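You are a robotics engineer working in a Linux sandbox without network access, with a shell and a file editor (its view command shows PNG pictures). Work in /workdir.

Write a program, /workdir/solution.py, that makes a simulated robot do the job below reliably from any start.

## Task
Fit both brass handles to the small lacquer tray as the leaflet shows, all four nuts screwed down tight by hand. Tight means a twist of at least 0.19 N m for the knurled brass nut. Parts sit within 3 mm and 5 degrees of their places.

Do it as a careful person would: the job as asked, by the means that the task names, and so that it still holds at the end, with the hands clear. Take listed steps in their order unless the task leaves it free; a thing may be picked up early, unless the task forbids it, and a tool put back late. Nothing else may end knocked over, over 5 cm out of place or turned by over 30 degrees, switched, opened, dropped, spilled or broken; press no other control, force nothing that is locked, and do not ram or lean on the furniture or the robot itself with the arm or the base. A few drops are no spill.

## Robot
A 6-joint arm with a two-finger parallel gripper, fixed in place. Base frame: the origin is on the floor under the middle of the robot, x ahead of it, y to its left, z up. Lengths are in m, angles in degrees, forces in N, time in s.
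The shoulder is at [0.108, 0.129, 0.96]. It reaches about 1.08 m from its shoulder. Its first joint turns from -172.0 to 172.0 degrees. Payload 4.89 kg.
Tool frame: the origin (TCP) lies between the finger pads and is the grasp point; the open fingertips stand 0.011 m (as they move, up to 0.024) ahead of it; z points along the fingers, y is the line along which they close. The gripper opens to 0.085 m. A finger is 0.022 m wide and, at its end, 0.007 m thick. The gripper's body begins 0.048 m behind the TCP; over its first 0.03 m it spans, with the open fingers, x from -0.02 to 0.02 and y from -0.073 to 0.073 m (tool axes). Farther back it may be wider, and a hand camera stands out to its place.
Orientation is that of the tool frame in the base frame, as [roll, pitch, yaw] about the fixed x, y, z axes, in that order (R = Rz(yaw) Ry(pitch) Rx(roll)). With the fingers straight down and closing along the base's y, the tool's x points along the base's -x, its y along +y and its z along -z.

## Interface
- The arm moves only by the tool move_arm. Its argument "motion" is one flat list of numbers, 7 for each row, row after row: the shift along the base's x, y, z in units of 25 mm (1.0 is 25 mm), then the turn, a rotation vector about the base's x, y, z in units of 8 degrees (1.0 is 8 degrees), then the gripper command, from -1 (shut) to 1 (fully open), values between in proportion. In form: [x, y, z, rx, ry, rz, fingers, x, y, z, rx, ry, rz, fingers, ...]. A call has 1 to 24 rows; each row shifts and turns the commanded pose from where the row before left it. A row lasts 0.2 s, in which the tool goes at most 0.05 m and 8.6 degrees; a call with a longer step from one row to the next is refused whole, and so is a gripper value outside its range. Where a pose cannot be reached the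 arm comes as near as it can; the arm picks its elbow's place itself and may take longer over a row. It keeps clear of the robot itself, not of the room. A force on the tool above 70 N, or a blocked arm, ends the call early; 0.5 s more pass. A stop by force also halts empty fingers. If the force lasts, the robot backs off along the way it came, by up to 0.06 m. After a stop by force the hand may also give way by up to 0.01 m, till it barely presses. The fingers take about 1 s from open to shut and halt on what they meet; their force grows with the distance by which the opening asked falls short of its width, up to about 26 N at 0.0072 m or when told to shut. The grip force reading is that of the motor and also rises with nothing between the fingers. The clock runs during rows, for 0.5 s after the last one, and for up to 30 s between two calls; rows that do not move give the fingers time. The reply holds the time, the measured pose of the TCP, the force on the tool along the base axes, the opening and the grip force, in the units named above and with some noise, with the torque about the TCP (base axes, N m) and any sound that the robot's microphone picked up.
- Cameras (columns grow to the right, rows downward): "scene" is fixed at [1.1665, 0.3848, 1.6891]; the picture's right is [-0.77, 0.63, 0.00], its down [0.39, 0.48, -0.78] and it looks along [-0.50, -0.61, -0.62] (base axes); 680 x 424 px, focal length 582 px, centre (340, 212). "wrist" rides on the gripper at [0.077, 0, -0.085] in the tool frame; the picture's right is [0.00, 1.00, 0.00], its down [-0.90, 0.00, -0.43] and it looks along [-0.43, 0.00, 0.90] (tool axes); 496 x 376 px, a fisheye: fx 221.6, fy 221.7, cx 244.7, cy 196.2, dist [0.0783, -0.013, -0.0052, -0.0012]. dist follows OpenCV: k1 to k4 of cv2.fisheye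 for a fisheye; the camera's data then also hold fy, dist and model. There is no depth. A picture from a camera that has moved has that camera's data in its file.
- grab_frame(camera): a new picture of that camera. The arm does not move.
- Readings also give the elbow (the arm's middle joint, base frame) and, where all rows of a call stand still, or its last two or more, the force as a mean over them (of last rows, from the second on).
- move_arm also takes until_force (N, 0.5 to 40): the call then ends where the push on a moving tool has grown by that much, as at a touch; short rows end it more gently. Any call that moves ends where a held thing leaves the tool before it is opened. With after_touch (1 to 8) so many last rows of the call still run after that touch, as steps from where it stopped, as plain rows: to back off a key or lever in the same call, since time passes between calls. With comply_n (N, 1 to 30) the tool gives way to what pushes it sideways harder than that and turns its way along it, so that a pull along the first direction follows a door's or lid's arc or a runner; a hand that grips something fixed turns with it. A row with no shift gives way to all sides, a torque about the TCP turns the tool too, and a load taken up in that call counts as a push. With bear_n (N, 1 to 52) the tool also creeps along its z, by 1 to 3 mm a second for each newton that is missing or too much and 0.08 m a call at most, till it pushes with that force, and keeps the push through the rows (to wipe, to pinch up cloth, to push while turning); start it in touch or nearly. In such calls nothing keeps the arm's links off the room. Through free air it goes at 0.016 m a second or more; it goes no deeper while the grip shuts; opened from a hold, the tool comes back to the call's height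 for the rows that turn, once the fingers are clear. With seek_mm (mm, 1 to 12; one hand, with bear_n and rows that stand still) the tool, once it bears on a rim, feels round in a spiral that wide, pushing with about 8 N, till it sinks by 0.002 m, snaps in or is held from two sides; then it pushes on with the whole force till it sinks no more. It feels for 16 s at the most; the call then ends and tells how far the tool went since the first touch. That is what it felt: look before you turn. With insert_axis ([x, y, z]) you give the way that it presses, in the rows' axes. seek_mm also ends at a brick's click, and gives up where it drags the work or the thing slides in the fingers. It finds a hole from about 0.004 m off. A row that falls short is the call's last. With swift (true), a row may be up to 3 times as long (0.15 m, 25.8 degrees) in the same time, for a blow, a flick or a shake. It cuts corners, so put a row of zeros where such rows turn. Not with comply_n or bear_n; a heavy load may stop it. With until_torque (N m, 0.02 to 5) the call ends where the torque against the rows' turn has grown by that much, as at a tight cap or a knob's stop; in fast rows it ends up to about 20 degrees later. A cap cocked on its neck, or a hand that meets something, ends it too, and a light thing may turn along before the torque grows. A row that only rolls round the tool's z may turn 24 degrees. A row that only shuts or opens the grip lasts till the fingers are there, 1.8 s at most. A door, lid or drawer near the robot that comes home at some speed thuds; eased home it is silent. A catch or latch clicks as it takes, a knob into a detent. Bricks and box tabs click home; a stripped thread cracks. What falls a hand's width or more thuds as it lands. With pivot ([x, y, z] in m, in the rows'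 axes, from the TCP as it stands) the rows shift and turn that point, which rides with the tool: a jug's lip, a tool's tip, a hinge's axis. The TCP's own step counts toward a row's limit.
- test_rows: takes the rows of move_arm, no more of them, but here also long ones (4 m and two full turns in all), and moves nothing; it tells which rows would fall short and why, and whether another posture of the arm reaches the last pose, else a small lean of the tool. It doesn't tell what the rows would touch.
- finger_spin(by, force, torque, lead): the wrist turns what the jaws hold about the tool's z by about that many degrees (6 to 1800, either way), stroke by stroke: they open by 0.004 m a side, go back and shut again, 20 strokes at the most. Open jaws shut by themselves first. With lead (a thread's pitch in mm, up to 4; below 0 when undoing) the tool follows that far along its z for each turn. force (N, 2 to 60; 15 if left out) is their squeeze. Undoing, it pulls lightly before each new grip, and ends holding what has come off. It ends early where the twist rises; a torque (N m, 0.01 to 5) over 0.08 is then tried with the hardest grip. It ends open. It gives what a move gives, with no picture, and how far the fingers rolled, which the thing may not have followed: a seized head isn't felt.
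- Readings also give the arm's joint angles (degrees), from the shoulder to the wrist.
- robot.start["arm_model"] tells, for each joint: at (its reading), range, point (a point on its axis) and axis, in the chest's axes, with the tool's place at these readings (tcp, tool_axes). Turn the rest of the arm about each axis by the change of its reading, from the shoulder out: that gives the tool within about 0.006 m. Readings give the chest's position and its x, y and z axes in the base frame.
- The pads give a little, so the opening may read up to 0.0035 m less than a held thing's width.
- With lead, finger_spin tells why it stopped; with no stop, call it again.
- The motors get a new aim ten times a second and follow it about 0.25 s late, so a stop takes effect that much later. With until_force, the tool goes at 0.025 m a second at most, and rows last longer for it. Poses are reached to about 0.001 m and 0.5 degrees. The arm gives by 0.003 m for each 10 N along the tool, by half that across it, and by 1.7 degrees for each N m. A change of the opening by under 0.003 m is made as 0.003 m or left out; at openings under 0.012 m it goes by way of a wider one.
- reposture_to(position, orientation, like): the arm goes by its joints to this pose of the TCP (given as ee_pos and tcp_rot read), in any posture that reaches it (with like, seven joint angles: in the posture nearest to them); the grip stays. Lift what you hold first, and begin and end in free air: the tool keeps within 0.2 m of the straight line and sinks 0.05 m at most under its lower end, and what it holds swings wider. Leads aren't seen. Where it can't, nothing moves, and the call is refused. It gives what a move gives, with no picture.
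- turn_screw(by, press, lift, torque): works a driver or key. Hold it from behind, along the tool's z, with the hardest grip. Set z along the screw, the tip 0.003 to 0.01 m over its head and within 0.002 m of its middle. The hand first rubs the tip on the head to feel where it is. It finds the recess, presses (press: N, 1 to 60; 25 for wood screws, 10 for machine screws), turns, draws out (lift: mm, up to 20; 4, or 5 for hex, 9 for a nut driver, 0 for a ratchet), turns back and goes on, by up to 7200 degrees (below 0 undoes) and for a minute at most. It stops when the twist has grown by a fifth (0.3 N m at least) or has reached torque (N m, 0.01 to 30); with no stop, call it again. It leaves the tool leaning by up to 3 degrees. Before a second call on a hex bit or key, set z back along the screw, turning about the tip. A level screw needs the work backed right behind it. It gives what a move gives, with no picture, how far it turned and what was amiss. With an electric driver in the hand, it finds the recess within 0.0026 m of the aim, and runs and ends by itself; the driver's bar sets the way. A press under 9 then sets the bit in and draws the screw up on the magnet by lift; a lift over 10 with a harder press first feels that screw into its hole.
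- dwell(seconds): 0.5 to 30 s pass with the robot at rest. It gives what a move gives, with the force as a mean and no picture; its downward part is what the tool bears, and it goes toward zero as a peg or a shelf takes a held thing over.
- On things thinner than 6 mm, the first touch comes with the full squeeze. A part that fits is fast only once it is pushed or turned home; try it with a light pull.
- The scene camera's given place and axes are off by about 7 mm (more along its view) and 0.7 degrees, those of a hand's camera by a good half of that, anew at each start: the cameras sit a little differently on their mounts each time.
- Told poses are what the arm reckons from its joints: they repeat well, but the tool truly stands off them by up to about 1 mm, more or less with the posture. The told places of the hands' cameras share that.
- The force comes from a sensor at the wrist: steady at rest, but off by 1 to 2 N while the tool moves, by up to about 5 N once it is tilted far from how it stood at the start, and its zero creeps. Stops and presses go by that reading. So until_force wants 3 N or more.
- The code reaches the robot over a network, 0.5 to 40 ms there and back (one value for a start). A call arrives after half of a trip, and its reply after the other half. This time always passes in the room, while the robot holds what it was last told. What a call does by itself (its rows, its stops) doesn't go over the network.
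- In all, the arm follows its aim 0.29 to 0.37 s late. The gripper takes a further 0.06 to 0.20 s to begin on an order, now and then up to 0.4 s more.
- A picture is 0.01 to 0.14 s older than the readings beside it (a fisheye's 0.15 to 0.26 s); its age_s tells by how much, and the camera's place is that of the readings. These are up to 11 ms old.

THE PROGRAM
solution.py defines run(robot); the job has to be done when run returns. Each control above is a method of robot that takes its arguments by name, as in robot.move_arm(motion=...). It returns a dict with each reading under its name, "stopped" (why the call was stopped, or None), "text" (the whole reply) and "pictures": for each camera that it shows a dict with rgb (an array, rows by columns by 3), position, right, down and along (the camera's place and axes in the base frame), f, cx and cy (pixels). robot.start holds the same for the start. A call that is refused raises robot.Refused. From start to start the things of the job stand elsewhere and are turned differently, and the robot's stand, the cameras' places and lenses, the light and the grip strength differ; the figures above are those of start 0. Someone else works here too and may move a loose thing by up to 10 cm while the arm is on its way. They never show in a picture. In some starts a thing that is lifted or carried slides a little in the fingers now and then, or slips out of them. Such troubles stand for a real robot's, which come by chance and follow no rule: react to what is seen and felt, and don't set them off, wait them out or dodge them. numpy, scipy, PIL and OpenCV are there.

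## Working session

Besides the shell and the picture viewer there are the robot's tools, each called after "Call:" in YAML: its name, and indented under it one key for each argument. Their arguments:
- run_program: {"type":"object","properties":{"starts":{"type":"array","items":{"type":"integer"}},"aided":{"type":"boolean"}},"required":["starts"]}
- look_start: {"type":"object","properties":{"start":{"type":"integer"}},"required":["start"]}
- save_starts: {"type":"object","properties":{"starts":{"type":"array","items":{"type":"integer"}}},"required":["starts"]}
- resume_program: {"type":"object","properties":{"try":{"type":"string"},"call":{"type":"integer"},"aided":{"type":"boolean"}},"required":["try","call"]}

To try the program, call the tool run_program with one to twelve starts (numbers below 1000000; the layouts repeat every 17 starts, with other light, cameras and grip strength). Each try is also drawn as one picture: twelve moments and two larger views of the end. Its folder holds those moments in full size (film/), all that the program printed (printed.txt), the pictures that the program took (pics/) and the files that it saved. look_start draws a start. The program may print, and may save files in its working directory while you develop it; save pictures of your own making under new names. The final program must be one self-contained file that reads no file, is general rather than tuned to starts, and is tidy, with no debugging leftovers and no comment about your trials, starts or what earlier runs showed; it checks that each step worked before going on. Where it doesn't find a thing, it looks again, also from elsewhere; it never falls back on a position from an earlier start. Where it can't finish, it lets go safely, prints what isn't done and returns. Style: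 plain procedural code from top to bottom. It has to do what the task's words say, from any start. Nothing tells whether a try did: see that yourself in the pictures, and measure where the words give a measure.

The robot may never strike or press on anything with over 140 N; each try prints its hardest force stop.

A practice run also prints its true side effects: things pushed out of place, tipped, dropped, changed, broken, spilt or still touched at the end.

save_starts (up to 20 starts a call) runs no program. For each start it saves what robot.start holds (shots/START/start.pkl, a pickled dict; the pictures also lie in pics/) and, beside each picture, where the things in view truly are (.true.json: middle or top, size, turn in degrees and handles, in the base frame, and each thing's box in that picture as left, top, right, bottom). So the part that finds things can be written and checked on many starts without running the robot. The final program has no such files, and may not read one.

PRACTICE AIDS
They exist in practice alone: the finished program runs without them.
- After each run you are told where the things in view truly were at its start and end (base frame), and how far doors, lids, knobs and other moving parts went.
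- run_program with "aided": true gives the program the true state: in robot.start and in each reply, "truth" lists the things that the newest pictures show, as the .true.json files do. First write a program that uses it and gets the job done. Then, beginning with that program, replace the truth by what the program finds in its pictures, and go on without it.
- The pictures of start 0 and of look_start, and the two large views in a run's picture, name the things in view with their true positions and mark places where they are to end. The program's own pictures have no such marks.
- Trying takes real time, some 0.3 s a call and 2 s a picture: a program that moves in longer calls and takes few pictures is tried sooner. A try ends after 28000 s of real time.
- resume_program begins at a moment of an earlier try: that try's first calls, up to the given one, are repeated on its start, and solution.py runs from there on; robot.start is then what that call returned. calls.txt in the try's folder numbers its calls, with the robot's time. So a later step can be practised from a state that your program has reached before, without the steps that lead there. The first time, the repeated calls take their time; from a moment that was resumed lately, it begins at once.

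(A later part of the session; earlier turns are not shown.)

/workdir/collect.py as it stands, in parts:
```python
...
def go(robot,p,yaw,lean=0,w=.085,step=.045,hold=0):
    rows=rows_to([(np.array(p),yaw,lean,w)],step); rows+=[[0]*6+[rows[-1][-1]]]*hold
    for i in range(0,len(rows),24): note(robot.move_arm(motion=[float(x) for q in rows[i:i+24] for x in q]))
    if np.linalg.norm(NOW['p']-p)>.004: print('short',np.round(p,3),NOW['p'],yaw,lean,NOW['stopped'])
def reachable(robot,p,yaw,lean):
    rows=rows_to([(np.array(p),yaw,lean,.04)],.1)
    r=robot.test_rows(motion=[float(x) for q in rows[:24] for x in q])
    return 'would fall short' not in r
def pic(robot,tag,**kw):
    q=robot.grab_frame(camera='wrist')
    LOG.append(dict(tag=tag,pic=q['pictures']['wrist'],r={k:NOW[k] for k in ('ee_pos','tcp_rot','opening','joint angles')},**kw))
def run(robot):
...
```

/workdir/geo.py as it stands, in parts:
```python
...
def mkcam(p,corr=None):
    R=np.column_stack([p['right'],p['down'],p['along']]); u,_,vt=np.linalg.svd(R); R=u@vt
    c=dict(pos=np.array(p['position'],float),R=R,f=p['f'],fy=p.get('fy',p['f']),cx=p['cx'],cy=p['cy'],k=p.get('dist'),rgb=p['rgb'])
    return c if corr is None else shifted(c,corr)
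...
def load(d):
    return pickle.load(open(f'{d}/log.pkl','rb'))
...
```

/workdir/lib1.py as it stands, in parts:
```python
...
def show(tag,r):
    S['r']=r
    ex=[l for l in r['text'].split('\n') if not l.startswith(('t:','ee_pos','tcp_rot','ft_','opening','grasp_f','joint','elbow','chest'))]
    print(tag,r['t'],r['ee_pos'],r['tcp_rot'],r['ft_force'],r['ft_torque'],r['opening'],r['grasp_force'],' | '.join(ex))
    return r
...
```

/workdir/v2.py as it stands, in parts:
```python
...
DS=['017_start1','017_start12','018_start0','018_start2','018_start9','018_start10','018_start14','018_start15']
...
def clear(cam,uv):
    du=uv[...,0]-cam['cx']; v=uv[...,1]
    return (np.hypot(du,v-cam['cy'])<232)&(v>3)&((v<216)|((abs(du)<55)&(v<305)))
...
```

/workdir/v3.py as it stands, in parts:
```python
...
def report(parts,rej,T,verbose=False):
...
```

```bash
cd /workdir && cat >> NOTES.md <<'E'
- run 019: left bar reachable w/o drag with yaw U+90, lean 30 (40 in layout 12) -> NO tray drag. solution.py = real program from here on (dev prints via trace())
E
cat > solution.py <<'E'
"""Fits both brass handles to the lacquer tray: four posts, then two bars, then four nuts.

Each post and nut is first set down on the tray's floor (the "bench"), stood upright there and
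gripped anew, so that it sits true in the fingers when it goes onto its stud.

Lengths are in m and angles in degrees. A pose is (TCP, yaw, lean): yaw is the side of the hand
that the camera is on, and a lean above zero raises that side. On the tray, "along" runs to the
robot's left along the long side and "across" runs toward the robot.
"""
import cv2
import numpy as np
from scipy.optimize import least_squares
from scipy.spatial.transform import Rotation

UP = np.array([0.0, 0.0, 1.0])
TABLE_Z, FLOOR_Z, BOARD_Z, RIM_Z, STUD_Z = 0.760, 0.766, 0.768, 0.7975, 0.858
RIM = np.array([0.1796, 0.1196])                      # half sizes of the tray
STUD = np.array([0.1627, 0.1029])                     # a stud, from the tray's middle
FITTED_Z = {'post': 0.820, 'bar': 0.845, 'nut': 0.862}
WIDTH = {'post': 0.018, 'bar': 0.018, 'nut': 0.0255}
PROFILE = {'post': np.array([[-0.02, 0.009], [0.02, 0.009]]),      # (height, radius)
           'nut': np.array([[-0.0115, 0.0123], [0.0045, 0.0125], [0.0075, 0.0114],
                            [0.0099, 0.0081], [0.0113, 0.0033]])}
PITCH = 0.0015
TIGHT = 0.19                                          # N m
OPEN, SHUT = 0.085, 0.0
TIP, PAD = 0.0225, 0.011                              # a gripping fingertip: reach and half width
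CAMERA = np.array([0.077, 0.0, -0.085])
TRAVEL_Z = 0.925

now = {}                                              # the latest readings
job = {}                                              # what is known of the tray and the parts


class Setback(Exception):
    """A step did not work out and has to be begun again."""


def trace(*words):
    print(now['t'], *[np.round(w, 4) if isinstance(w, (float, np.ndarray, list)) else w for w in words])


# ---------------------------------------------------------------- geometry

def wrap(angle):
    return (angle + 180) % 360 - 180


def unit(angle):
    angle = np.radians(angle)
    return np.stack([np.cos(angle), np.sin(angle), 0 * angle], -1)


def heading(vector):
    return np.degrees(np.arctan2(vector[1], vector[0]))


def on_tray(along, across, z, tray=None):
    x, y, angle = job['tray'] if tray is None else tray
    return np.array([x, y, z]) + along * unit(angle) + across * unit(angle + 90)


def tray_coords(points, tray=None):
    x, y, angle = job['tray'] if tray is None else tray
    return (points - np.array([x, y, 0])) @ unit(np.array([angle, angle + 90])).T


def fitted_part(kind, place):
    """A part as it sits when fitted; place is the signs of (along, across)."""
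    axis = unit(job['tray'][2] + 90) if kind == 'bar' else UP
    return {'kind': kind, 'mid': on_tray(*STUD * place, FITTED_Z[kind]), 'axis': axis}


def foot_depth(kind, axes):
    """How far the lowest point of a part lies under its middle."""
    if kind == 'bar':
        return np.full(len(axes), 0.005)
    heights, radii = PROFILE[kind].T
    rise = axes[:, 2:]
    return (radii * np.sqrt(np.maximum(0, 1 - rise ** 2)) - heights * rise).max(1)


def skin(part):
    """Points on the surface of a part, section by section."""
    side = np.cross(part['axis'], [0.01, 0.02, 1])
    side /= np.linalg.norm(side)
    frame = np.array([side, np.cross(side, part['axis']), part['axis']])
    if part['kind'] == 'bar':
        points = [[(w, h, s) for w in (-0.01, 0.01) for h in (-0.005, 0.005)]
                  for s in np.linspace(-0.116, 0.116, 33)]
    else:
        heights, radii = PROFILE[part['kind']].T
        points = [np.interp(s, heights, radii) * unit(np.arange(0, 360, 30)) + s * UP
                  for s in np.linspace(heights[0], heights[-1], 9)]
    return part['mid'] + np.array(points) @ frame


# ---------------------------------------------------------------- cameras

def make_view(picture):
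    left, _, right = np.linalg.svd(np.column_stack([picture[k] for k in ('right', 'down', 'along')]))
    return {'rgb': picture['rgb'].astype(np.float32), 'at': np.array(picture['position'], float),
            'axes': left @ right, 'focal': np.array([picture['f'], picture.get('fy', picture['f'])]),
            'centre': np.array([picture['cx'], picture['cy']]), 'dist': picture.get('dist')}


def corrected(view, error):
    """The view with its camera shifted and turned by the error of its mount."""
    return dict(view, at=view['at'] + view['axes'] @ error[:3],
                axes=view['axes'] @ Rotation.from_rotvec(error[3:]).as_matrix())


def fisheye_gain(view, angle):
    return np.polyval([*view['dist'][::-1], 1], angle ** 2)


def project(view, points):
    local = (points - view['at']) @ view['axes']
    if view['dist'] is None:
        scale = 1 / np.maximum(local[..., 2], 1e-6)
    else:
        off_axis = np.hypot(local[..., 0], local[..., 1]) + 1e-12
        angle = np.minimum(np.arctan2(off_axis, local[..., 2]), 1.4)
        scale = angle * fisheye_gain(view, angle) / off_axis
    return view['centre'] + view['focal'] * scale[..., None] * local[..., :2]


def unproject(view, pixels, z):
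    """Where the hand camera's rays through these pixels meet the height z."""
    offset = (pixels - view['centre']) / view['focal']
    angle = radius = np.linalg.norm(offset, axis=1) + 1e-12
    for _ in range(8):
        angle = radius / fisheye_gain(view, angle)
    rays = np.c_[offset * (np.sin(angle) / radius)[:, None], np.cos(angle)] @ view['axes'].T
    return view['at'] + rays * (z - view['at'][2]) / rays[:, 2:]


def visible(view, pixels):
    """Which pixels lie in the picture, and for the hand camera clear of the fingers."""
    if view['dist'] is None:
        return ((pixels > 1) & (pixels < np.array(view['rgb'].shape[1::-1]) - 2)).all(-1)
    return ((np.linalg.norm(pixels - view['centre'], axis=-1) < 232)
            & (pixels[..., 1] > 3) & (pixels[..., 1] < 216))


def sample(image, pixels, how=cv2.INTER_LINEAR):
    return cv2.remap(image, pixels.astype(np.float32), None, how, borderMode=cv2.BORDER_REPLICATE)


def level_grid(middle, half, cell, z):
    steps = np.arange(-half, half, cell)
    x, y = np.meshgrid(middle[0] + steps, middle[1] + steps)
    return np.dstack([x, y, np.full_like(x, z)])


def outside_box(cells, cell, angle, half_length, half_width):
    """A square kernel of distances outside a turned rectangle."""
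    x, y = np.meshgrid(*[np.arange(-cells, cells + 1) * cell] * 2)
    c, s, _ = unit(angle)
    return np.maximum(abs(x * c + y * s) - half_length, abs(y * c - x * s) - half_width)


# ---------------------------------------------------------------- seeing the tray

def spot_tray(view):
    """The likeliest (x, y, angle) of a black rectangle of the tray's size on wood, and its score."""
    grid = level_grid((0, 0), 1.0, 0.005, 0.785)
    pixels = project(view, grid)
    top, seen = sample(view['rgb'], pixels), visible(view, pixels)
    warm = np.clip((top[..., 0] - top[..., 2]) / 50, 0, 1)
    dark = np.clip((110 - top.max(2)) / 60, 0, 1)
    best, best_score = None, -1
    for angle in np.arange(0.0, 180, 3):
        out = outside_box(50, 0.005, angle, *RIM)
        score = 1.0 * (np.hypot(grid[..., 0], grid[..., 1]) < 0.9)
        for cue, zone in ((dark, (out < -0.003) & (out > -0.03)), (1 - warm, out < -0.003),
                          ((1 - dark) * (1 + warm) / 2, (out > 0.012) & (out < 0.035))):
            score *= cv2.filter2D(cue * seen, -1, zone / zone.sum(), borderType=cv2.BORDER_CONSTANT)
        if score.max() > best_score:
            middle = grid.reshape(-1, 3)[score.argmax()]
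            faces_robot = unit(angle + 90) @ middle < 0
            best, best_score = np.array([*middle[:2], angle + 180 * (not faces_robot)]), score.max()
    return best, best_score


def rim_edges(view, tray, reach):
    """Pixels where the black rim gives way to wood, as rows of (column, row, side of the tray)."""
    warmth = cv2.GaussianBlur(view['rgb'][..., 0] - view['rgb'][..., 2], (0, 0), 0.7)
    middle, found = on_tray(0, 0, RIM_Z, tray), []
    for side in range(4):
        outward, lengthwise = unit(tray[2] + 90 * side), unit(tray[2] + 90 * side + 90)
        away, half = RIM[side % 2], RIM[1 - side % 2] - 0.012
        if (view['at'] - middle) @ outward > away - 0.005:
            continue
        lines = project(view, middle + np.arange(-half, half, 0.006)[:, None, None] * lengthwise
                        + np.linspace(away - reach, away + reach, 61)[:, None] * outward)
        slopes = np.gradient(sample(warmth, lines, cv2.INTER_CUBIC), axis=1)
        for line, slope in zip(lines, slopes):
            peak = slope[2:-2].argmax() + 2
            if visible(view, line).all() and slope[peak] > 4 * np.linalg.norm(line[1] - line[0]):
                near = np.linalg.norm(line - line[peak], axis=1) < 2.5
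                weights = np.maximum(slope - slope[peak] / 2, 0) * near
                found.append([*(weights @ line / weights.sum()), side])
    return np.array(found).reshape(-1, 3)


def rim_misses(unknowns, views, edges):
    """How many pixels the edges lie off the rim, then how unlikely the camera's error is."""
    tray, error, misses = unknowns[:3], unknowns[3:], []
    for view, edge in zip(views, edges):
        view = corrected(view, error) if len(error) else view
        points, side = unproject(view, edge[:, :2], RIM_Z), edge[:, 2].astype(int)
        off = ((points - on_tray(0, 0, RIM_Z, tray)) * unit(tray[2] + 90 * side)).sum(1) - RIM[side % 2]
        misses.append(off * view['focal'][0] * (view['at'][2] - RIM_Z) / ((points - view['at']) ** 2).sum(1))
    return np.concatenate(misses + [error * np.repeat([75, 30], 3)[:len(error)]])


def fit_rim(views, guess, reaches):
    """Fits the tray's pose, and the camera's error if the guess holds one, to the rim.

    Also gives the number of edge points that agree, on the worse seen pair of sides.
    """
    scales = [0.001, 0.001, 0.3, 0.001, 0.001, 0.001, 0.005, 0.005, 0.005][:len(guess)]
    for reach in reaches:
        edges = [rim_edges(corrected(view, guess[3:]) if len(guess) > 3 else view, guess[:3], reach)
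                 for view in views]
        pairs = np.concatenate(edges)[:, 2] % 2
        if len(pairs) < 10:
            return guess, 0
        fit = least_squares(rim_misses, guess, args=(views, edges), loss='cauchy',
                            f_scale=max(0.3, 170 * (reach - 0.003)), x_scale=scales)
        guess = fit.x
    agree = abs(fit.fun[:len(pairs)]) < 0.7
    return guess, min((agree & (pairs == pair)).sum() for pair in (0, 1))


# ---------------------------------------------------------------- seeing the parts

def disc(diameter):
    return cv2.getStructuringElement(cv2.MORPH_ELLIPSE, (int(diameter) | 1,) * 2)


def add_cues(view):
    """Adds maps of brass (-1 to 1), holes, edges, green and other things that are not wood."""
    rgb = cv2.GaussianBlur(view['rgb'], (0, 0), 0.7) + 6
    red, green, blue = np.ascontiguousarray(np.log(rgb).transpose(2, 0, 1))
    seen = visible(view, np.dstack(np.indices(red.shape)[::-1]))
    wood = seen & (red - blue > 0.45) & (red - green > 0.15) & (rgb[..., 0] > 60) & (rgb[..., 0] < 250)
    if wood.sum() < 500:
        wood = seen
    yellow = 2 * green - red - blue
    shade = np.clip(np.median(red[wood]) - red, 0, 1.5)
    colour = (yellow - np.median(yellow[wood]) - 0.27 - 0.1 * shade) / 0.1
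    colour[red - green < -0.02] = -1
    pixels_per_m = view['focal'][0] / (view['at'][2] - 0.79)
    peak = cv2.morphologyEx(green, cv2.MORPH_TOPHAT, disc(0.024 * pixels_per_m))
    glint = np.min([(peak - 0.13) / 0.05, (0.13 - red + green) / 0.04,
                    (green - np.median(green[wood]) - 0.15) / 0.05], 0)
    view['brass'] = np.clip(np.maximum(colour, glint), -1, 1) * seen
    view['hole'] = np.clip(cv2.morphologyEx(red, cv2.MORPH_BLACKHAT, disc(0.011 * pixels_per_m)) / 0.8, 0, 1)
    view['edge'] = np.dstack([cv2.Sobel(cue, -1, *way) / 8 for cue in (yellow / 0.25, green / 0.3)
                              for way in ((1, 0), (0, 1))])
    view['green'] = ((green - red > 0.25) & (green - blue > 0.2)).astype(np.float32)
    view['other'] = ((red - blue < 0.2) & (view['brass'] < 0)).astype(np.float32)


def overlay(views, cue, grid):
    """The mean of a cue over the views that show a level grid from nearby; -1 where under two do."""
    total, count = 0, 0
    for view in views:
        pixels = project(view, grid)
        seen = visible(view, pixels) & (np.linalg.norm((grid - view['at'])[..., :2], axis=2) < 0.24)
        total, count = total + sample(view[cue], pixels) * seen, count + seen
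    return np.where(count >= 2, total / np.maximum(count, 1), -1).astype(np.float32)


def explain(views, sections):
    """Takes the brass that a known solid accounts for out of the views."""
    for view in views:
        mask = np.zeros(view['brass'].shape, np.uint8)
        for first in range(0, len(sections) - 1, 8):
            pixels = project(view, sections[first:first + 9].reshape(-1, 3))
            cv2.fillConvexPoly(mask, cv2.convexHull(pixels.round().astype(np.int32)), 1)
        view['brass'][(cv2.dilate(mask, np.ones((3, 3))) > 0) & (view['brass'] > 0)] = 0


def prepare(views, middle, half, known):
    """Readies views for a search round a spot, leaving out known parts and yellow sponges."""
    for view in views:
        add_cues(view)
    grid = level_grid(middle, half + 0.1, 0.002, 0.792)
    count, labels = cv2.connectedComponents((overlay(views, 'green', grid) > 0.6).astype(np.uint8))
    for label in range(1, count):
        if (labels == label).sum() > 150:
            explain(views, np.array([grid[labels == label], grid[labels == label] - 0.032 * UP]))
    for part in known:
        explain(views, skin(part))


def outlines(view, kind, mids, axes):
    """The silhouettes of a post or nut in many poses, as polygons of 20 corners."""
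    heights, radii = PROFILE[kind].T[..., None]
    first = np.cross(axes, [0.31, 0.53, 0.79])
    first /= np.linalg.norm(first, axis=1, keepdims=True)
    rings = mids[:, None] + axes[:, None] * heights
    centres = project(view, rings)
    a, b = (project(view, rings + e[:, None] * radii) - centres for e in (first, np.cross(axes, first)))
    normals = unit(np.arange(0, 360, 18))[:, :2].T
    bulge = np.hypot(a @ normals, b @ normals) + 1e-9
    corners = centres[:, :, None] + ((a @ normals)[..., None] * a[:, :, None]
                                     + (b @ normals)[..., None] * b[:, :, None]) / bulge[..., None]
    return np.take_along_axis(corners, (centres @ normals + bulge).argmax(1)[:, None, :, None], 1)[:, 0]


def match(view, kind, mids, axes):
    """Scores poses by the brass in their silhouettes, the edges round them and their dark bores."""
    corners = outlines(view, kind, mids, axes)
    sides = np.roll(corners, -1, 1) - corners
    pixels = (corners[:, :, None] + sides[:, :, None] * np.linspace(0.1, 0.9, 5)[:, None]).reshape(len(mids), -1, 2)
    sides = np.repeat(sides / 5, 5, 1)
    score = (sample(view['row sums'], pixels - [0.5, 0]) * sides[..., 1]).sum(1)
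    lengths = np.linalg.norm(sides, axis=2) + 1e-6
    slopes = sample(view['edge'], pixels)
    yellower, brighter = ((slopes[..., k + 1] * sides[..., 0] - slopes[..., k] * sides[..., 1]) / lengths for k in (0, 2))
    score += 12 * (np.tanh(np.hypot(np.maximum(yellower, 0), brighter)) * lengths * visible(view, pixels)).sum(1)
    for facing in (-axes, axes) if kind == 'post' else (-axes,):
        bores = mids - facing * PROFILE[kind][0, 0]
        distance = np.linalg.norm(view['at'] - bores, axis=1)
        shown = np.clip(((view['at'] - bores) * facing).sum(1) / distance - 0.2, 0, 1)
        pixels = project(view, bores)[None]
        darkness = ((sample(view['hole'], pixels) - 0.35) * visible(view, pixels))[0]
        score += 2e-4 * shown * darkness * (view['focal'][0] / distance) ** 2
    return score


def filling(views, part):
    """The mean of the brass map within a part's silhouettes."""
    values = []
    for view in views:
        corners = outlines(view, part['kind'], part['mid'][None], part['axis'][None])[0]
        mask = cv2.fillConvexPoly(np.zeros(view['brass'].shape, np.uint8), corners.round().astype(np.int32), 1)
        values.append(view['brass'][mask > 0])
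    return np.concatenate(values).mean()


def fit_part(views, spot):
    """The post or nut that best explains the brass near a spot, or None."""
    spot = np.array([*spot[:2], 0.78])
    views = [view for view in views
             if visible(view, project(view, spot)) and np.linalg.norm((spot - view['at'])[:2]) < 0.24]
    if len(views) < 2:
        return None
    for view in views:
        sums = np.cumsum(view['brass'], 1)
        view['row sums'] = sums - sums[:, [int(project(view, spot)[0])]]
    in_tray = (abs(tray_coords(spot)) < RIM).all()
    lowest, highest = (FLOOR_Z, FLOOR_Z) if in_tray else (TABLE_Z - 0.001, BOARD_Z + 0.005)
    random, fits = np.random.default_rng(0), []
    for kind in PROFILE:
        trials = np.r_[spot[:2], FLOOR_Z, 0, 0, 0] + random.normal(0, [0.004, 0.004, 0.004, 1, 1, 1], (600, 6))
        trials[:100, 3:], trials[100:160, 3:] = UP, -UP
        for narrowing in 0.75 ** np.arange(10):
            trials[:, 2] = trials[:, 2].clip(lowest, highest)
            trials[:, 3:] /= np.linalg.norm(trials[:, 3:], axis=1, keepdims=True)
            mids = trials[:, :3] + foot_depth(kind, trials[:, 3:])[:, None] * UP
            scores = sum(match(view, kind, mids, trials[:, 3:]) for view in views)
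            order = np.argsort(-scores)[:25]
            best = {'kind': kind, 'mid': mids[order[0]], 'axis': trials[order[0], 3:], 'score': scores.max()}
            jitter = random.normal(0, narrowing, (200, 6)) * np.repeat([0.002, 0.25], 3)
            trials = np.r_[trials[order], np.repeat(trials[order], 8, 0) + jitter]
        fits.append(best)
    part = max(fits, key=lambda fit: fit['score'])
    if part['kind'] == 'post' and part['axis'][2] < 0:
        part['axis'] = -part['axis']
    part['fill'] = filling(views, part)
    return part if part['fill'] > 0.25 else None


def find_bars(views, middle, half):
    grid = level_grid(middle, half, 0.002, 0.785)
    top, peaks, bars = overlay(views, 'brass', grid), [], []
    for angle in np.arange(0, 180, 1.5):
        out = outside_box(65, 0.002, angle, 0.115, 0.009)
        body, margin = np.clip(0.5 - out / 0.002, 0, 1), (out > 0.006) & (out < 0.012)
        score = cv2.filter2D(top, -1, body / body.sum() - margin / margin.sum() / 2, borderType=cv2.BORDER_REPLICATE)
        for row, column in np.argwhere((score > 0.8) & (score == cv2.dilate(score, np.ones((9, 9))))):
            peaks.append({'kind': 'bar', 'mid': grid[row, column] - 0.002 * UP, 'axis': unit(angle),
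                          'fill': score[row, column]})
    for peak in sorted(peaks, key=lambda peak: -peak['fill']):
        if all(np.linalg.norm(np.cross(peak['mid'] - bar['mid'], bar['axis'])) > 0.016
               or np.linalg.norm(peak['mid'] - bar['mid']) > 0.2 for bar in bars):
            bars.append(peak)
    return bars


def find_parts(views, middle, half):
    """All loose bars, posts and nuts round a spot, but for those printed on the leaflet."""
    parts = find_bars(views, middle, half)
    for bar in parts:
        explain(views, skin(bar))
    grid = level_grid(middle, half, 0.002, 0.778)
    along, across = tray_coords(grid, job['first tray']).transpose(2, 0, 1)
    closed = (across < -0.14) & (abs(along) < 0.31)
    for _ in range(20):
        top = np.where(closed, -1, cv2.GaussianBlur(overlay(views, 'brass', grid), (0, 0), 2.5))
        if top.max() < 0.1:
            break
        spot = grid.reshape(-1, 3)[top.argmax()]
        closed |= np.linalg.norm(grid - spot, axis=2) < 0.015
        part = fit_part(views, spot)
        if part:
            parts.append(part)
            explain(views, skin(part))
    return parts


def find_clutter(views, middle, half):
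    """Points on the tops of things beside the tray that are neither wood nor brass."""
    grid = level_grid(middle, half, 0.004, 0.786)
    found = cv2.morphologyEx((overlay(views, 'other', grid) > 0.7).astype(np.uint8), cv2.MORPH_OPEN, disc(5))
    return grid[(found > 0) & (abs(tray_coords(grid)) > RIM + 0.01).any(2)]


def find_circle(view, guess, radius, reach):
    """The middle of a level circle near the guess, and the share of its edge that shows."""
    image = np.log(cv2.GaussianBlur(view['rgb'], (0, 0), 0.6) + 25)
    ring = unit(np.arange(0, 360, 10))
    for half in (reach, 0.0006):
        mids = level_grid(guess, half, half / 14, guess[2]).reshape(-1, 3)
        inner, outer = (sample(image, project(view, mids[:, None] + r * ring), cv2.INTER_CUBIC)
                        for r in (radius - 0.0006, radius + 0.0006))
        scores = np.tanh(np.linalg.norm(inner - outer, axis=2) / 0.5).mean(1)
        guess = mids[scores.argmax()]
    return guess, scores.max()


# ---------------------------------------------------------------- moving the arm

def hand(yaw, lean):
    return Rotation.from_euler('yxz', [lean, 180, yaw], degrees=True).as_matrix()


def pose_with(tool_point, place, yaw, lean):
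    """The pose that brings a point of the tool frame to a place."""
    return place - hand(yaw, lean) @ tool_point, yaw, lean


def at_height(pose, z):
    return np.array([*pose[0][:2], z]), *pose[1:]


def note(reply):
    axes = Rotation.from_euler('xyz', reply['tcp_rot'], degrees=True).as_matrix()
    now.update(reply, tcp=np.array(reply['ee_pos']), axes=axes)
    now['pose'] = now['tcp'], heading(axes[:, 0]), np.degrees(np.arcsin(axes[2, 0]))


def twist_of_wrist(pose):
    """How far the last joint is from the middle of its range in a pose."""
    reach = pose[0][:2] - job['column']
    return wrap(pose[1] - heading(reach) + np.degrees(np.arcsin(min(1, 0.134 / np.linalg.norm(reach)))) - 180)


def rows_through(poses, step=0.045, turn=7.5):
    """Shifts and turns from the measured pose through the poses, within the wrist's range."""
    start, axes, rows = now['pose'], now['axes'], []
    for goal in poses:
        swing = twist_of_wrist(goal) - twist_of_wrist(start)
        swing += wrap(goal[1] - start[1] - swing)
        shift, tilt = goal[0] - start[0], goal[2] - start[2]
        count = int(max(np.linalg.norm(shift) / step, np.hypot(swing, tilt) / turn)) + 1
        for share in np.arange(1, count + 1) / count:
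            before, axes = axes, hand(start[1] + share * swing, start[2] + share * tilt)
            rows.append([*shift / count / 0.025, *Rotation.from_matrix(axes @ before.T).as_rotvec(degrees=True) / 8])
        start = goal
    return rows


def flatten(rows):
    return [float(value) for row in rows for value in (*row, 2 * job['width'] / OPEN - 1)]


def drive(robot, rows, **guard):
    """Runs rows; True if the guard ended them at a touch."""
    for first in range(0, len(rows), 24):
        note(robot.move_arm(motion=flatten(rows[first:first + 24]), **guard))
        held = job['held']
        if held and now['opening'] < held['width'] - 0.008:
            job['held'] = None
            raise Setback(f"the {held['kind']} slipped out of the fingers")
        if now['stopped']:
            if not guard:
                raise Setback(now['stopped'])
            return True
    return False


def grip(robot, width):
    job['width'] = min(width, OPEN)
    drive(robot, [[0] * 6])


def creep(robot, distance, step=0.001, force=3):
    """Goes up (or, below zero, down) in short steps; True if it met something."""
    count = int(abs(distance) / step) + 1
    return drive(robot, [[0, 0, distance / count / 0.025, 0, 0, 0]] * count, until_force=force)


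def rise(robot, z=TRAVEL_Z):
    if now['tcp'][2] < z - 0.03:
        drive(robot, rows_through([at_height(now['pose'], z)], step=0.025))


def travel(robot, pose):
    """Goes up, over and down to a pose and comes to rest there."""
    rise(robot)
    drive(robot, rows_through([at_height(pose, max(pose[0][2], TRAVEL_Z))]) + [[0] * 6] * 2)
    if pose[0][2] < TRAVEL_Z:
        drive(robot, rows_through([pose], step=0.025) + [[0] * 6] * 2)


def settle(robot, pose, tool_points):
    """Goes to a nearby pose and corrects it till the tool's points stand over their places."""
    places = pose[0] + np.atleast_2d(tool_points) @ hand(*pose[1:]).T
    for _ in range(8):
        drive(robot, rows_through([pose], step=0.02) + [[0] * 6])
        miss = np.linalg.norm((now['tcp'] + np.atleast_2d(tool_points) @ now['axes'].T - places)[:, :2], axis=1).max()
        if miss < 0.00035:
            return
    if miss > 0.003:
        raise Setback('the arm cannot hold the pose')


def reachable(robot, poses):
    """Whether the arm gets to the poses from above, with some room to spare round the last."""
    tcp, yaw, lean = poses[-1]
    spare = [(tcp + 0.007 * unit(angle), yaw, lean) for angle in (0, 90, 180, 270)]
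    rows = rows_through([at_height(poses[0], max(poses[0][0][2], TRAVEL_Z)), *poses, *spare], step=0.3, turn=35)
    return 'would fall short' not in robot.test_rows(motion=flatten(rows[:24]))


def obstacles(but=None):
    """Points on all that the hand must keep clear of."""
    points = [skin(part).reshape(-1, 3) for part in known_parts(but)] + [job['clutter']]
    for sign in (-1, 1):
        for share in np.linspace(-1, 1, 61):
            points.append([on_tray(*(RIM - inset) * place, RIM_Z) for place in ((sign, share), (share, sign))
                           for inset in (0, 0.008)])
        points.append([on_tray(*STUD * (sign, side), z) for side in (-1, 1) for z in (0.81, 0.83, STUD_Z)])
    points.append([on_tray(along, -0.14 - 0.095 * share, TABLE_Z + 0.265 * share, job['first tray'])
                   for along in np.arange(-0.28, 0.32, 0.02) for share in np.linspace(0, 1, 15)])
    return np.concatenate(points)


def crowding(poses, width, points):
    """By how many mm the hand, opened to a width, lacks a safe gap to the points."""
    half, gap = width / 2, 0.006
    boxes = np.array([[(-PAD, half, -0.02), (PAD, half + 0.008, TIP)],
                      [(-0.018, half, -0.05), (0.018, half + 0.025, -0.012)],
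                      [(-0.045, -0.075, -0.3), (0.045, 0.075, -0.048)],
                      [(0.04, -0.03, -0.13), (0.1, 0.03, -0.065)]])
    for tcp, yaw, lean in poses:
        local = (points - tcp) @ hand(yaw, lean)
        local[:, 1] = abs(local[:, 1])
        for low, high in boxes:
            gap = min(gap, np.maximum(low - local, local - high).max(1).min())
    return 1000 * (0.006 - gap)


def choose(robot, options, width, points):
    """Of options (cost, poses), the poses that are cheapest, least crowded and within reach."""
    ranked = sorted(options, key=lambda option: option[0] + crowding(option[1], width, points) / 2)
    for _, poses in ranked:
        if reachable(robot, poses):
            trace('  chose', *poses[0][1:], 'crowding', crowding(poses, width, points))
            return poses
    raise Setback('no pose for it is within reach')


# ---------------------------------------------------------------- looking

def photo(robot, pose=None):
    if pose:
        travel(robot, pose)
    return corrected(make_view(robot.grab_frame(camera='wrist')['pictures']['wrist']), job['camera error'])


def known_parts(but=None):
    return [part for part in job['loose'] if part is not but] + [fitted_part(*item) for item in job['fitted']]


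def locate_tray(robot):
    """Finds the tray afresh, and from its rim how the hand camera truly sits on its mount."""
    job['camera error'] = np.zeros(6)
    for attempt in range(4):
        if attempt:
            travel(robot, (job['home'] + 0.1 * unit(120 * attempt), 180, 0))
        guess, _ = spot_tray(make_view(robot.grab_frame(camera='scene')['pictures']['scene']))
        if 'tray' in job and attempt % 2 == 0:
            guess = job['tray']
        guess, score = spot_tray(photo(robot, (on_tray(0, -0.03, 1.13, guess), guess[2] + 90, 0)))
        trace('spotted', guess, score)
        if score < 0.3:
            continue
        middle = on_tray(0, 0, 0.9, guess)
        yaw = -twist_of_wrist((middle, 0, 0))
        views = [photo(robot, (middle, yaw + turn, 0)) for turn in (135, 45, -45, -135)]
        views += [photo(robot, (on_tray(0.07, 0, 1.0, guess), yaw + turn, 0)) for turn in (-135, -45, 45, 135)]
        found, support = fit_rim(views, np.r_[guess, np.zeros(6)], (0.02, 0.008, 0.004, 0.004))
        trace('tray', found, support)
        if support > 150:
            job['tray'], job['camera error'] = found[:3], found[3:]
            job.setdefault('first tray', found[:3])
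            return
    raise Setback('the tray was not found')


def check_tray(robot, pose):
    """Measures the tray from over a pose near it. False if it had moved and was found anew."""
    lens = pose[0] + hand(*pose[1:]) @ CAMERA
    inside = on_tray(*np.clip(tray_coords(lens), 0.03 - RIM, RIM - 0.03), 0)
    view = photo(robot, at_height((pose[0] + inside - lens, *pose[1:]), TRAVEL_Z))
    tray, support = fit_rim([view], job['tray'], (0.006, 0.004))
    trace('  rim', tray - job['tray'], support)
    if support < 12:
        locate_tray(robot)
        return False
    job['tray'] = tray
    return True


def survey(robot, wide):
    """Looks over the table beside the tray, or over the tray and all round it, for loose parts."""
    tray, views = job['first tray'], []
    stations = np.arange(-0.24, 0.7, 0.11) if wide else np.arange(0.2, 0.6, 0.11)
    for across, row in ((0.075, stations), (-0.075, stations[::-1])):
        for along in row:
            yaw = tray[2] + (150 if along < 0 else 0)
            pose = pose_with(CAMERA, on_tray(along, across, 1.035, tray), yaw, 0)
            if reachable(robot, [pose]):
                views.append(photo(robot, pose))
    middle, half = on_tray(stations.mean(), 0, 0, tray), np.ptp(stations) / 2 + 0.16
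    job['loose'] = []
    prepare(views, middle, half, known_parts())
    job['clutter'] = find_clutter(views, middle, half)
    job['loose'] = find_parts(views, middle, half)
    for part in job['loose']:
        trace('found', part['kind'], part['mid'], part['axis'].round(2), float(part['fill']))


def next_part(robot, kind):
    """The loose part of a kind to take next: a clearly seen one in the tray or with room round it."""
    def cost(part):
        room = min([np.linalg.norm(other['mid'] - part['mid']) for other in known_parts(part)] + [0.06])
        in_tray = (abs(tray_coords(part['mid'])) < RIM).all()
        failures = sum(np.linalg.norm(spot - part['mid']) < 0.015 for spot in job['tried'])
        return failures - in_tray - 10 * room - min(part['fill'], 0.5) * 4

    if not any(part['kind'] == kind for part in job['loose']):
        survey(robot, wide=True)
    parts = [part for part in job['loose'] if part['kind'] == kind]
    if not parts:
        raise Setback(f'no loose {kind} is in sight')
    part = min(parts, key=cost)
    job['tried'].append(part['mid'])
    return part


def look_at(robot, part):
    """Measures a loose part anew from close by."""
    spot = np.array([*part['mid'][:2], 0.9])
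    if part['kind'] == 'bar':
        yaws = heading(part['axis']) + np.array([-90, 90])
    else:
        yaws = job['tray'][2] + np.arange(0, 360, 45)
    options = [(abs(wrap(yaw - job['tray'][2] - 45)) / 100,
                [pose_with(offset, spot, yaw, 0) for offset in ((0.1, 0.07, 0), (0.1, -0.07, 0), (0.06, 0, 0))])
               for yaw in yaws]
    views = [photo(robot, pose) for pose in choose(robot, options, OPEN, obstacles())]
    prepare(views, spot, 0.1, known_parts(part))
    if part['kind'] == 'bar':
        found = max(find_bars(views, spot, 0.16), key=lambda bar: bar['fill'], default=None)
    else:
        grid = level_grid(spot, 0.024, 0.002, 0.778)
        top = cv2.GaussianBlur(overlay(views, 'brass', grid), (0, 0), 2.5)
        found = fit_part(views, grid.reshape(-1, 3)[(top - 10 * np.linalg.norm((grid - spot)[..., :2], axis=2)).argmax()])
    if found is None:
        raise Setback(f"the {part['kind']} is no longer where it was")
    trace('look', found['kind'], found['mid'], found['axis'].round(2), float(found['fill']), 'moved', found['mid'] - part['mid'])
    if found['kind'] != part['kind']:
        raise Setback(f"what seemed a {part['kind']} is a {found['kind']}")
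    part.update(found)


# ---------------------------------------------------------------- taking and setting down

def tip_depth(lean):
    """How far the lowest corner of a gripping finger lies under the TCP."""
    return TIP * np.cos(np.radians(lean)) + PAD * abs(np.sin(np.radians(lean)))


def pinch_point(lean):
    """The point between the pads, near their lowest corner, that is put on a part's middle."""
    return np.array([-0.006 * np.clip(lean / 30, -1, 1), 0, 0.02])


def grasp_pose(part, yaw, lean):
    foot = part['mid'][2] - foot_depth(part['kind'], part['axis'][None])[0]
    if part['kind'] == 'bar':
        low = max(foot - 0.004, FLOOR_Z + 0.002)
    elif part['kind'] == 'post':
        low = foot + (0.014 if part['axis'][2] > 0.7 else 0.002)
    else:
        low = foot + 0.003
    return at_height(pose_with(pinch_point(lean), part['mid'], yaw, lean), low + tip_depth(lean))


def grip_width(part, yaw):
    """How wide a part is between fingers that close at right angles to a yaw."""
    ends_on = part['kind'] == 'post' and abs(part['axis'] @ unit(yaw + 90)) > 0.7
    return 0.04 if ends_on else WIDTH[part['kind']]


def take(robot, part, pose):
    """Lowers the fingers round a part, feeling their way, grips it and lifts it."""
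    width = grip_width(part, pose[1])
    grip(robot, width + 0.014)
    above = at_height(pose, pose[0][2] + 0.038)
    travel(robot, at_height(pose, max(TRAVEL_Z, above[0][2])))
    settle(robot, above, pinch_point(pose[2]))
    if creep(robot, pose[0][2] - now['tcp'][2], step=0.002):
        trace('  touched', now['tcp'][2] - pose[0][2], now['ft_force'])
        if now['tcp'][2] > pose[0][2] + 0.007:
            job['blocked'].append(pose)
            raise Setback(f"something is in the way of the fingers at the {part['kind']}")
        drive(robot, rows_through([at_height(pose, now['tcp'][2] + 0.003)]))
    grip(robot, SHUT)
    drive(robot, [[0] * 6] * 2)
    trace('  grip', now['tcp'] - pose[0], now['opening'], now['grasp_force'], now['ft_force'])
    if abs(now['opening'] - width) > 0.004:
        job['blocked'].append(pose)
        grip(robot, max(width, now['opening']) + 0.014)
        raise Setback(f"the fingers did not close on the {part['kind']}")
    job['loose'] = [other for other in job['loose'] if other is not part]
    job['held'] = {'kind': part['kind'], 'width': now['opening'], 'from': (part['mid'], *pose[1:]),
                   'mid': (part['mid'] - now['tcp']) @ now['axes'] * [1, 0, 1], 'axis': part['axis'] @ now['axes']}
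    rise(robot)


def held_mid():
    return now['tcp'] + now['axes'] @ job['held']['mid']


def let_go(robot):
    width, job['held'] = job['held']['width'], None
    grip(robot, width + 0.016)


def set_down(robot, place, yaw, lean):
    """Lowers the held part till it is borne with its middle near a place, and lets it go."""
    held = job['held']
    travel(robot, pose_with(held['mid'], place + 0.016 * UP, yaw, lean))
    if not creep(robot, -0.035, step=0.0015):
        raise Setback(f"nothing bears the {held['kind']}")
    part = {'kind': held['kind'], 'mid': held_mid(), 'axis': now['axes'] @ held['axis'], 'fill': 1}
    trace('  set', part['mid'] - place, now['ft_force'])
    job['loose'].append(part)
    let_go(robot)
    rise(robot)
    return part


def bench(but=None):
    """A free spot on the tray's floor."""
    spots = [on_tray(-0.03, across, FLOOR_Z) for across in (0, 0.05, -0.05)]
    others = [part['mid'] for part in job['loose'] if part is not but]
    return max(spots, key=lambda spot: min([np.linalg.norm(mid - spot) for mid in others] + [0.07]))


def set_on_bench(robot, lean):
    """Sets the held part on the bench, if it lies then with its top toward the free end of the tray."""
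    held = job['held']
    axis = hand(0, lean) @ held['axis']
    height = foot_depth(held['kind'], axis[None])[0] * UP
    while True:
        angle = job['tray'][2]
        if abs(axis[2]) < 0.7:
            wanted = angle - heading(axis) + np.array([0, 180] if held['kind'] == 'post' else [0])
        else:
            wanted = np.array([angle + (180 if lean > 0 else 0 if lean < 0 else 90)])
        options = [(abs(wrap(yaw - wanted)).min() / 100 + abs(wrap(yaw - angle - 90)) / 1000,
                    [pose_with(held['mid'], bench() + height, yaw, lean)]) for yaw in wanted[0] + np.arange(0, 360, 30)]
        pose = choose(robot, options, held['width'], obstacles())[0]
        if check_tray(robot, pose):
            return set_down(robot, bench() + height, pose[1], lean)


def best_grasp(robot, part):
    """The grasp of a loose post or nut that keeps best clear of its neighbours."""
    lying, options = abs(part['axis'][2]) < 0.7, []
    for turn in np.arange(0, 360, 90 if lying else 15):
        yaw = heading(part['axis']) + turn
        for lean in (0, 15, -15, 30, -30):
            pose = grasp_pose(part, yaw, lean)
            repeats = sum(np.linalg.norm(old[0] - pose[0]) < 0.02 and abs(wrap(2 * (old[1] - yaw))) < 80
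                          for old in job['blocked'])
            ends_on = lying and turn % 180 != 0
            options.append((abs(lean) / 20 + abs(twist_of_wrist(pose)) / 300 + 2 * ends_on + 4 * repeats, [pose]))
    return choose(robot, options, WIDTH[part['kind']] + 0.014, obstacles(part))[0]


def fetch_upright(robot, kind, yaw, lean):
    """Brings a post or nut to the bench, stands it up there and takes it, centred, with a lean."""
    part = next_part(robot, kind)
    for _ in range(8):
        look_at(robot, part)
        angle, axis = job['tray'][2], part['axis']
        if kind == 'post' and axis[2] < 0.7 and axis @ unit(angle) < 0:
            part['axis'] = axis = -axis
        on_bench = np.linalg.norm((part['mid'] - bench(part))[:2]) < 0.03
        if on_bench and axis[2] > 0.7:
            part.update(axis=UP, mid=np.array([*part['mid'][:2], FLOOR_Z + foot_depth(kind, UP[None])[0]]))
            height, radius = PROFILE[kind][1]
            view = photo(robot, pose_with(CAMERA, part['mid'] + 0.2 * UP, yaw, lean))
            middle, shown = find_circle(view, part['mid'] + height * UP, radius, 0.003)
            trace('  circle', middle - part['mid'], float(shown))
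            if shown > 0.4:
                part['mid'][:2] = middle[:2]
            take(robot, part, grasp_pose(part, yaw, lean))
            return
        if on_bench and (axis[2] < -0.7 or abs(wrap(heading(axis) - angle)) < 25):
            take(robot, part, grasp_pose(part, angle if axis[2] < -0.7 else heading(axis), -40))
            part = set_on_bench(robot, 50)
        else:
            pose = best_grasp(robot, part)
            take(robot, part, pose)
            part = set_on_bench(robot, pose[2])
    raise Setback(f'the {kind} would not stand upright')


# ---------------------------------------------------------------- the steps of the leaflet

def stud_posture(robot, corner):
    """The yaw and lean for work on a stud, and how far the hand can swing to either side there."""
    nut, options = fitted_part('nut', corner), []
    for lean in (0, 20, 30, 40):
        swing, best = (30, 180) if lean else (60, 90)
        for turn in range(90, 240, 30):
            yaw = job['tray'][2] + turn
            options.append((lean / 20 + abs(turn - best) / 100,
                            [grasp_pose(nut, yaw + side, lean) for side in (0, -swing, swing)]))
    points = obstacles()
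    poses = choose(robot, options, 0.04, points[np.linalg.norm((points - nut['mid'])[:, :2], axis=1) > 0.05])
    return poses[0][1], poses[0][2], poses[2][1] - poses[0][1]


def hover_over_stud(robot, kind, corner, yaw, lean):
    """Brings the held post or nut just over a stud, and yields at each spot to try for its bore."""
    held = job['held']
    foot = held['mid'] + held['axis'] * PROFILE[kind][0, 0]
    while not check_tray(robot, pose_with(foot, on_tray(*STUD * corner, STUD_Z), yaw, lean)):
        yaw, _, _ = stud_posture(robot, corner)
    stud = on_tray(*STUD * corner, STUD_Z + 0.012)
    travel(robot, at_height(pose_with(foot, stud, yaw, lean), TRAVEL_Z))
    spots = [(0, 0), (1.3, 0), (1.3, 180), (1.3, 60), (1.3, 240), (1.3, 120), (1.3, 300), (2.6, 0), (2.6, 180)]
    spots += [(2.4, turn) for turn in range(30, 360, 30) if turn != 180] + [(4, 0), (4, 180)]
    for millimetres, turn in spots:
        settle(robot, pose_with(foot, stud + millimetres / 1000 * unit(yaw + turn), yaw, lean), foot)
        touched = creep(robot, -0.022)
        trace('  tap', millimetres, turn, touched, (now['tcp'] + now['axes'] @ foot)[2], now['ft_force'])
        height = (now['tcp'] + now['axes'] @ foot)[2]
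        yield touched
        stud[2] = height + 0.005
    raise Setback(f'the {kind} did not find its stud')


def post_stands(robot, corner):
    view = photo(robot, pose_with(CAMERA, on_tray(0.08 * corner[0], 0.025 + 0.055 * corner[1], 1.01), job['tray'][2] + 90, 0))
    add_cues(view)
    fill = filling([view], fitted_part('post', corner))
    trace('  post fill', float(fill))
    return fill > -0.3


def fit_post(robot, corner):
    yaw, lean, _ = stud_posture(robot, corner)
    fetch_upright(robot, 'post', yaw, lean)
    for touched in hover_over_stud(robot, 'post', corner, yaw, lean):
        if not touched:
            break
    if not (creep(robot, FITTED_Z['post'] + 0.012 - held_mid()[2], step=0.002) or creep(robot, -0.022)):
        raise Setback('the post went down beside its stud')
    trace('  seat', held_mid(), now['ft_force'])
    let_go(robot)
    if not post_stands(robot, corner):
        raise Setback('the post is not on its stud')
    job['fitted'].append(('post', corner))


def measure_held_bar(robot, lean):
    """Finds the hole at the camera's end of the held bar; gives the two holes in the tool frame."""
    held = job['held']
    forward = hand(0, lean).T @ unit(0)
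    guess = held_mid() + now['axes'] @ forward * STUD[1] + 0.005 * UP
    hole, shown = find_circle(photo(robot), guess, 0.0045, 0.008)
    trace('  hole', (hole - guess) @ now['axes'], float(shown))
    if shown < 0.3:
        raise Setback('the hole of the bar is not where it should be')
    near = (hole - 0.005 * UP - now['tcp']) @ now['axes']
    forward = (near - held['mid']) / np.linalg.norm(near - held['mid'])
    held['mid'] = near - STUD[1] * forward
    return np.array([near, near - 2 * STUD[1] * forward])


def feel_top(robot, part, yaw, lean):
    """The height of a part's top, felt with the shut fingers."""
    rise(robot)
    grip(robot, SHUT)
    travel(robot, at_height(grasp_pose(part, yaw, lean), part['mid'][2] + 0.03 + tip_depth(lean)))
    creep(robot, -0.035, step=0.0015)
    return now['tcp'][2] - tip_depth(lean)


def fit_bar(robot, end):
    goal = fitted_part('bar', end)
    options = [(lean, [grasp_pose(goal, job['tray'][2] + 90, lean)]) for lean in (0, 20, 30, 35, 40, 45)]
    lean = choose(robot, options, OPEN, [UP * 9])[0][2]
    bar = next_part(robot, 'bar')
    look_at(robot, bar)
    options = [(abs(wrap(yaw - job['tray'][2] - 90)) / 100, [grasp_pose(bar, yaw, lean)])
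               for yaw in heading(bar['axis']) + np.array([0, 180])]
    take(robot, bar, choose(robot, options, 0.032, obstacles(bar))[0])
    while not check_tray(robot, grasp_pose(dict(goal, mid=on_tray(0.11 * end[0], 0, 0.9)), job['tray'][2] + 90, lean)):
        pass
    holes = measure_held_bar(robot, lean)
    held, goal = job['held'], fitted_part('bar', end)
    yaw = job['tray'][2] + 90 - heading(hand(0, lean) @ (holes[0] - holes[1]))
    travel(robot, at_height(pose_with(held['mid'], goal['mid'], yaw, lean), TRAVEL_Z))
    tries = [(0, 0, 0), (0, 0, 1), (0, 0, -1), (0, 1, 0), (0, -1, 0), (1, 0, 0), (-1, 0, 0),
             (0, 1, 1), (0, -1, -1), (0, 1, -1), (0, -1, 1), (2, 0, 0), (-2, 0, 0)]
    for lengthwise, near, far in 0.0016 * np.array(tries):
        place = goal['mid'] + lengthwise * unit(yaw) + (near + far) / 2 * unit(yaw + 90) + 0.031 * UP
        settle(robot, pose_with(held['mid'], place, yaw + np.degrees((near - far) / 2 / STUD[1]), lean), holes)
        touched = creep(robot, -0.04)
        trace('  bar', lengthwise, near, far, touched, held_mid(), now['ft_force'], now['ft_torque'])
        if touched and held_mid()[2] < FITTED_Z['bar'] + 0.005:
            break
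        drive(robot, rows_through([at_height(now['pose'], now['tcp'][2] + place[2] - held_mid()[2])], step=0.01))
    else:
        raise Setback('the bar did not go over its studs')
    let_go(robot)
    height = feel_top(robot, goal, yaw, lean) - 0.005
    trace('  bar height', height)
    if abs(height - FITTED_Z['bar']) > 0.0045:
        goal['mid'][2] = height
        rise(robot)
        take(robot, goal, grasp_pose(goal, yaw, lean))
        job['held']['from'] = held['from']
        raise Setback('the bar does not lie on its posts')
    job['fitted'].append(('bar', end))


def start_nut(robot, corner, yaw, lean):
    """Sets a nut on a stud so that the thread takes it and it stands a light pull."""
    fetch_upright(robot, 'nut', yaw, lean)
    for touched in hover_over_stud(robot, 'nut', corner, yaw, lean):
        if touched and creep(robot, 0.005, force=4):
            break
    trace('  engaged', held_mid(), now['ft_force'])
    let_go(robot)
    job['fitted'].append(('nut', corner))


def twist_on(point):
    """The torque about the upright through a point."""
    return (np.array(now['ft_torque']) + np.cross(now['tcp'] - point, now['ft_force']))[2]


def tighten(robot, corner, yaw, lean, swing):
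    """Turns a nut stroke by stroke till it withstands the twist asked for, twice running."""
    nut, slack, idle, twists = fitted_part('nut', corner), WIDTH['nut'] + 0.012, [], []
    grip(robot, slack)
    for turned in np.arange(0, 2600, 2 * swing):
        nut['mid'][2] = FITTED_Z['nut'] + max(0, 0.0055 - PITCH * turned / 360)
        stroke = [grasp_pose(nut, yaw + side, lean) for side in np.linspace(swing, -swing, int(swing / 3.5) + 1)]
        drive(robot, rows_through([pose for pose in stroke[::-1] if wrap(pose[1] - now['pose'][1]) > 0] or stroke[:1]))
        idle.append(twist_on(nut['mid']))
        grip(robot, SHUT)
        if abs(now['opening'] - WIDTH['nut']) > 0.004:
            grip(robot, slack)
            job['fitted'].remove(('nut', corner))
            raise Setback('the nut is no longer on its stud')
        drive(robot, rows_through(stroke[1:]))
        twists.append(twist_on(nut['mid']) - np.median(idle))
        trace('  stroke', turned, twists[-1], now['ft_force'], now['opening'], now['text'].count('crack'))
        grip(robot, slack)
        if len(twists) > 1 and min(twists[-2:]) > TIGHT + 0.01:
            return
    raise Setback('the nut does not come tight')


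def fit_nut(robot, corner):
    yaw, lean, swing = stud_posture(robot, corner)
    if ('nut', corner) in job['fitted']:
        pose = grasp_pose(fitted_part('nut', corner), yaw, lean)
        if not check_tray(robot, pose):
            raise Setback('the tray has been moved')
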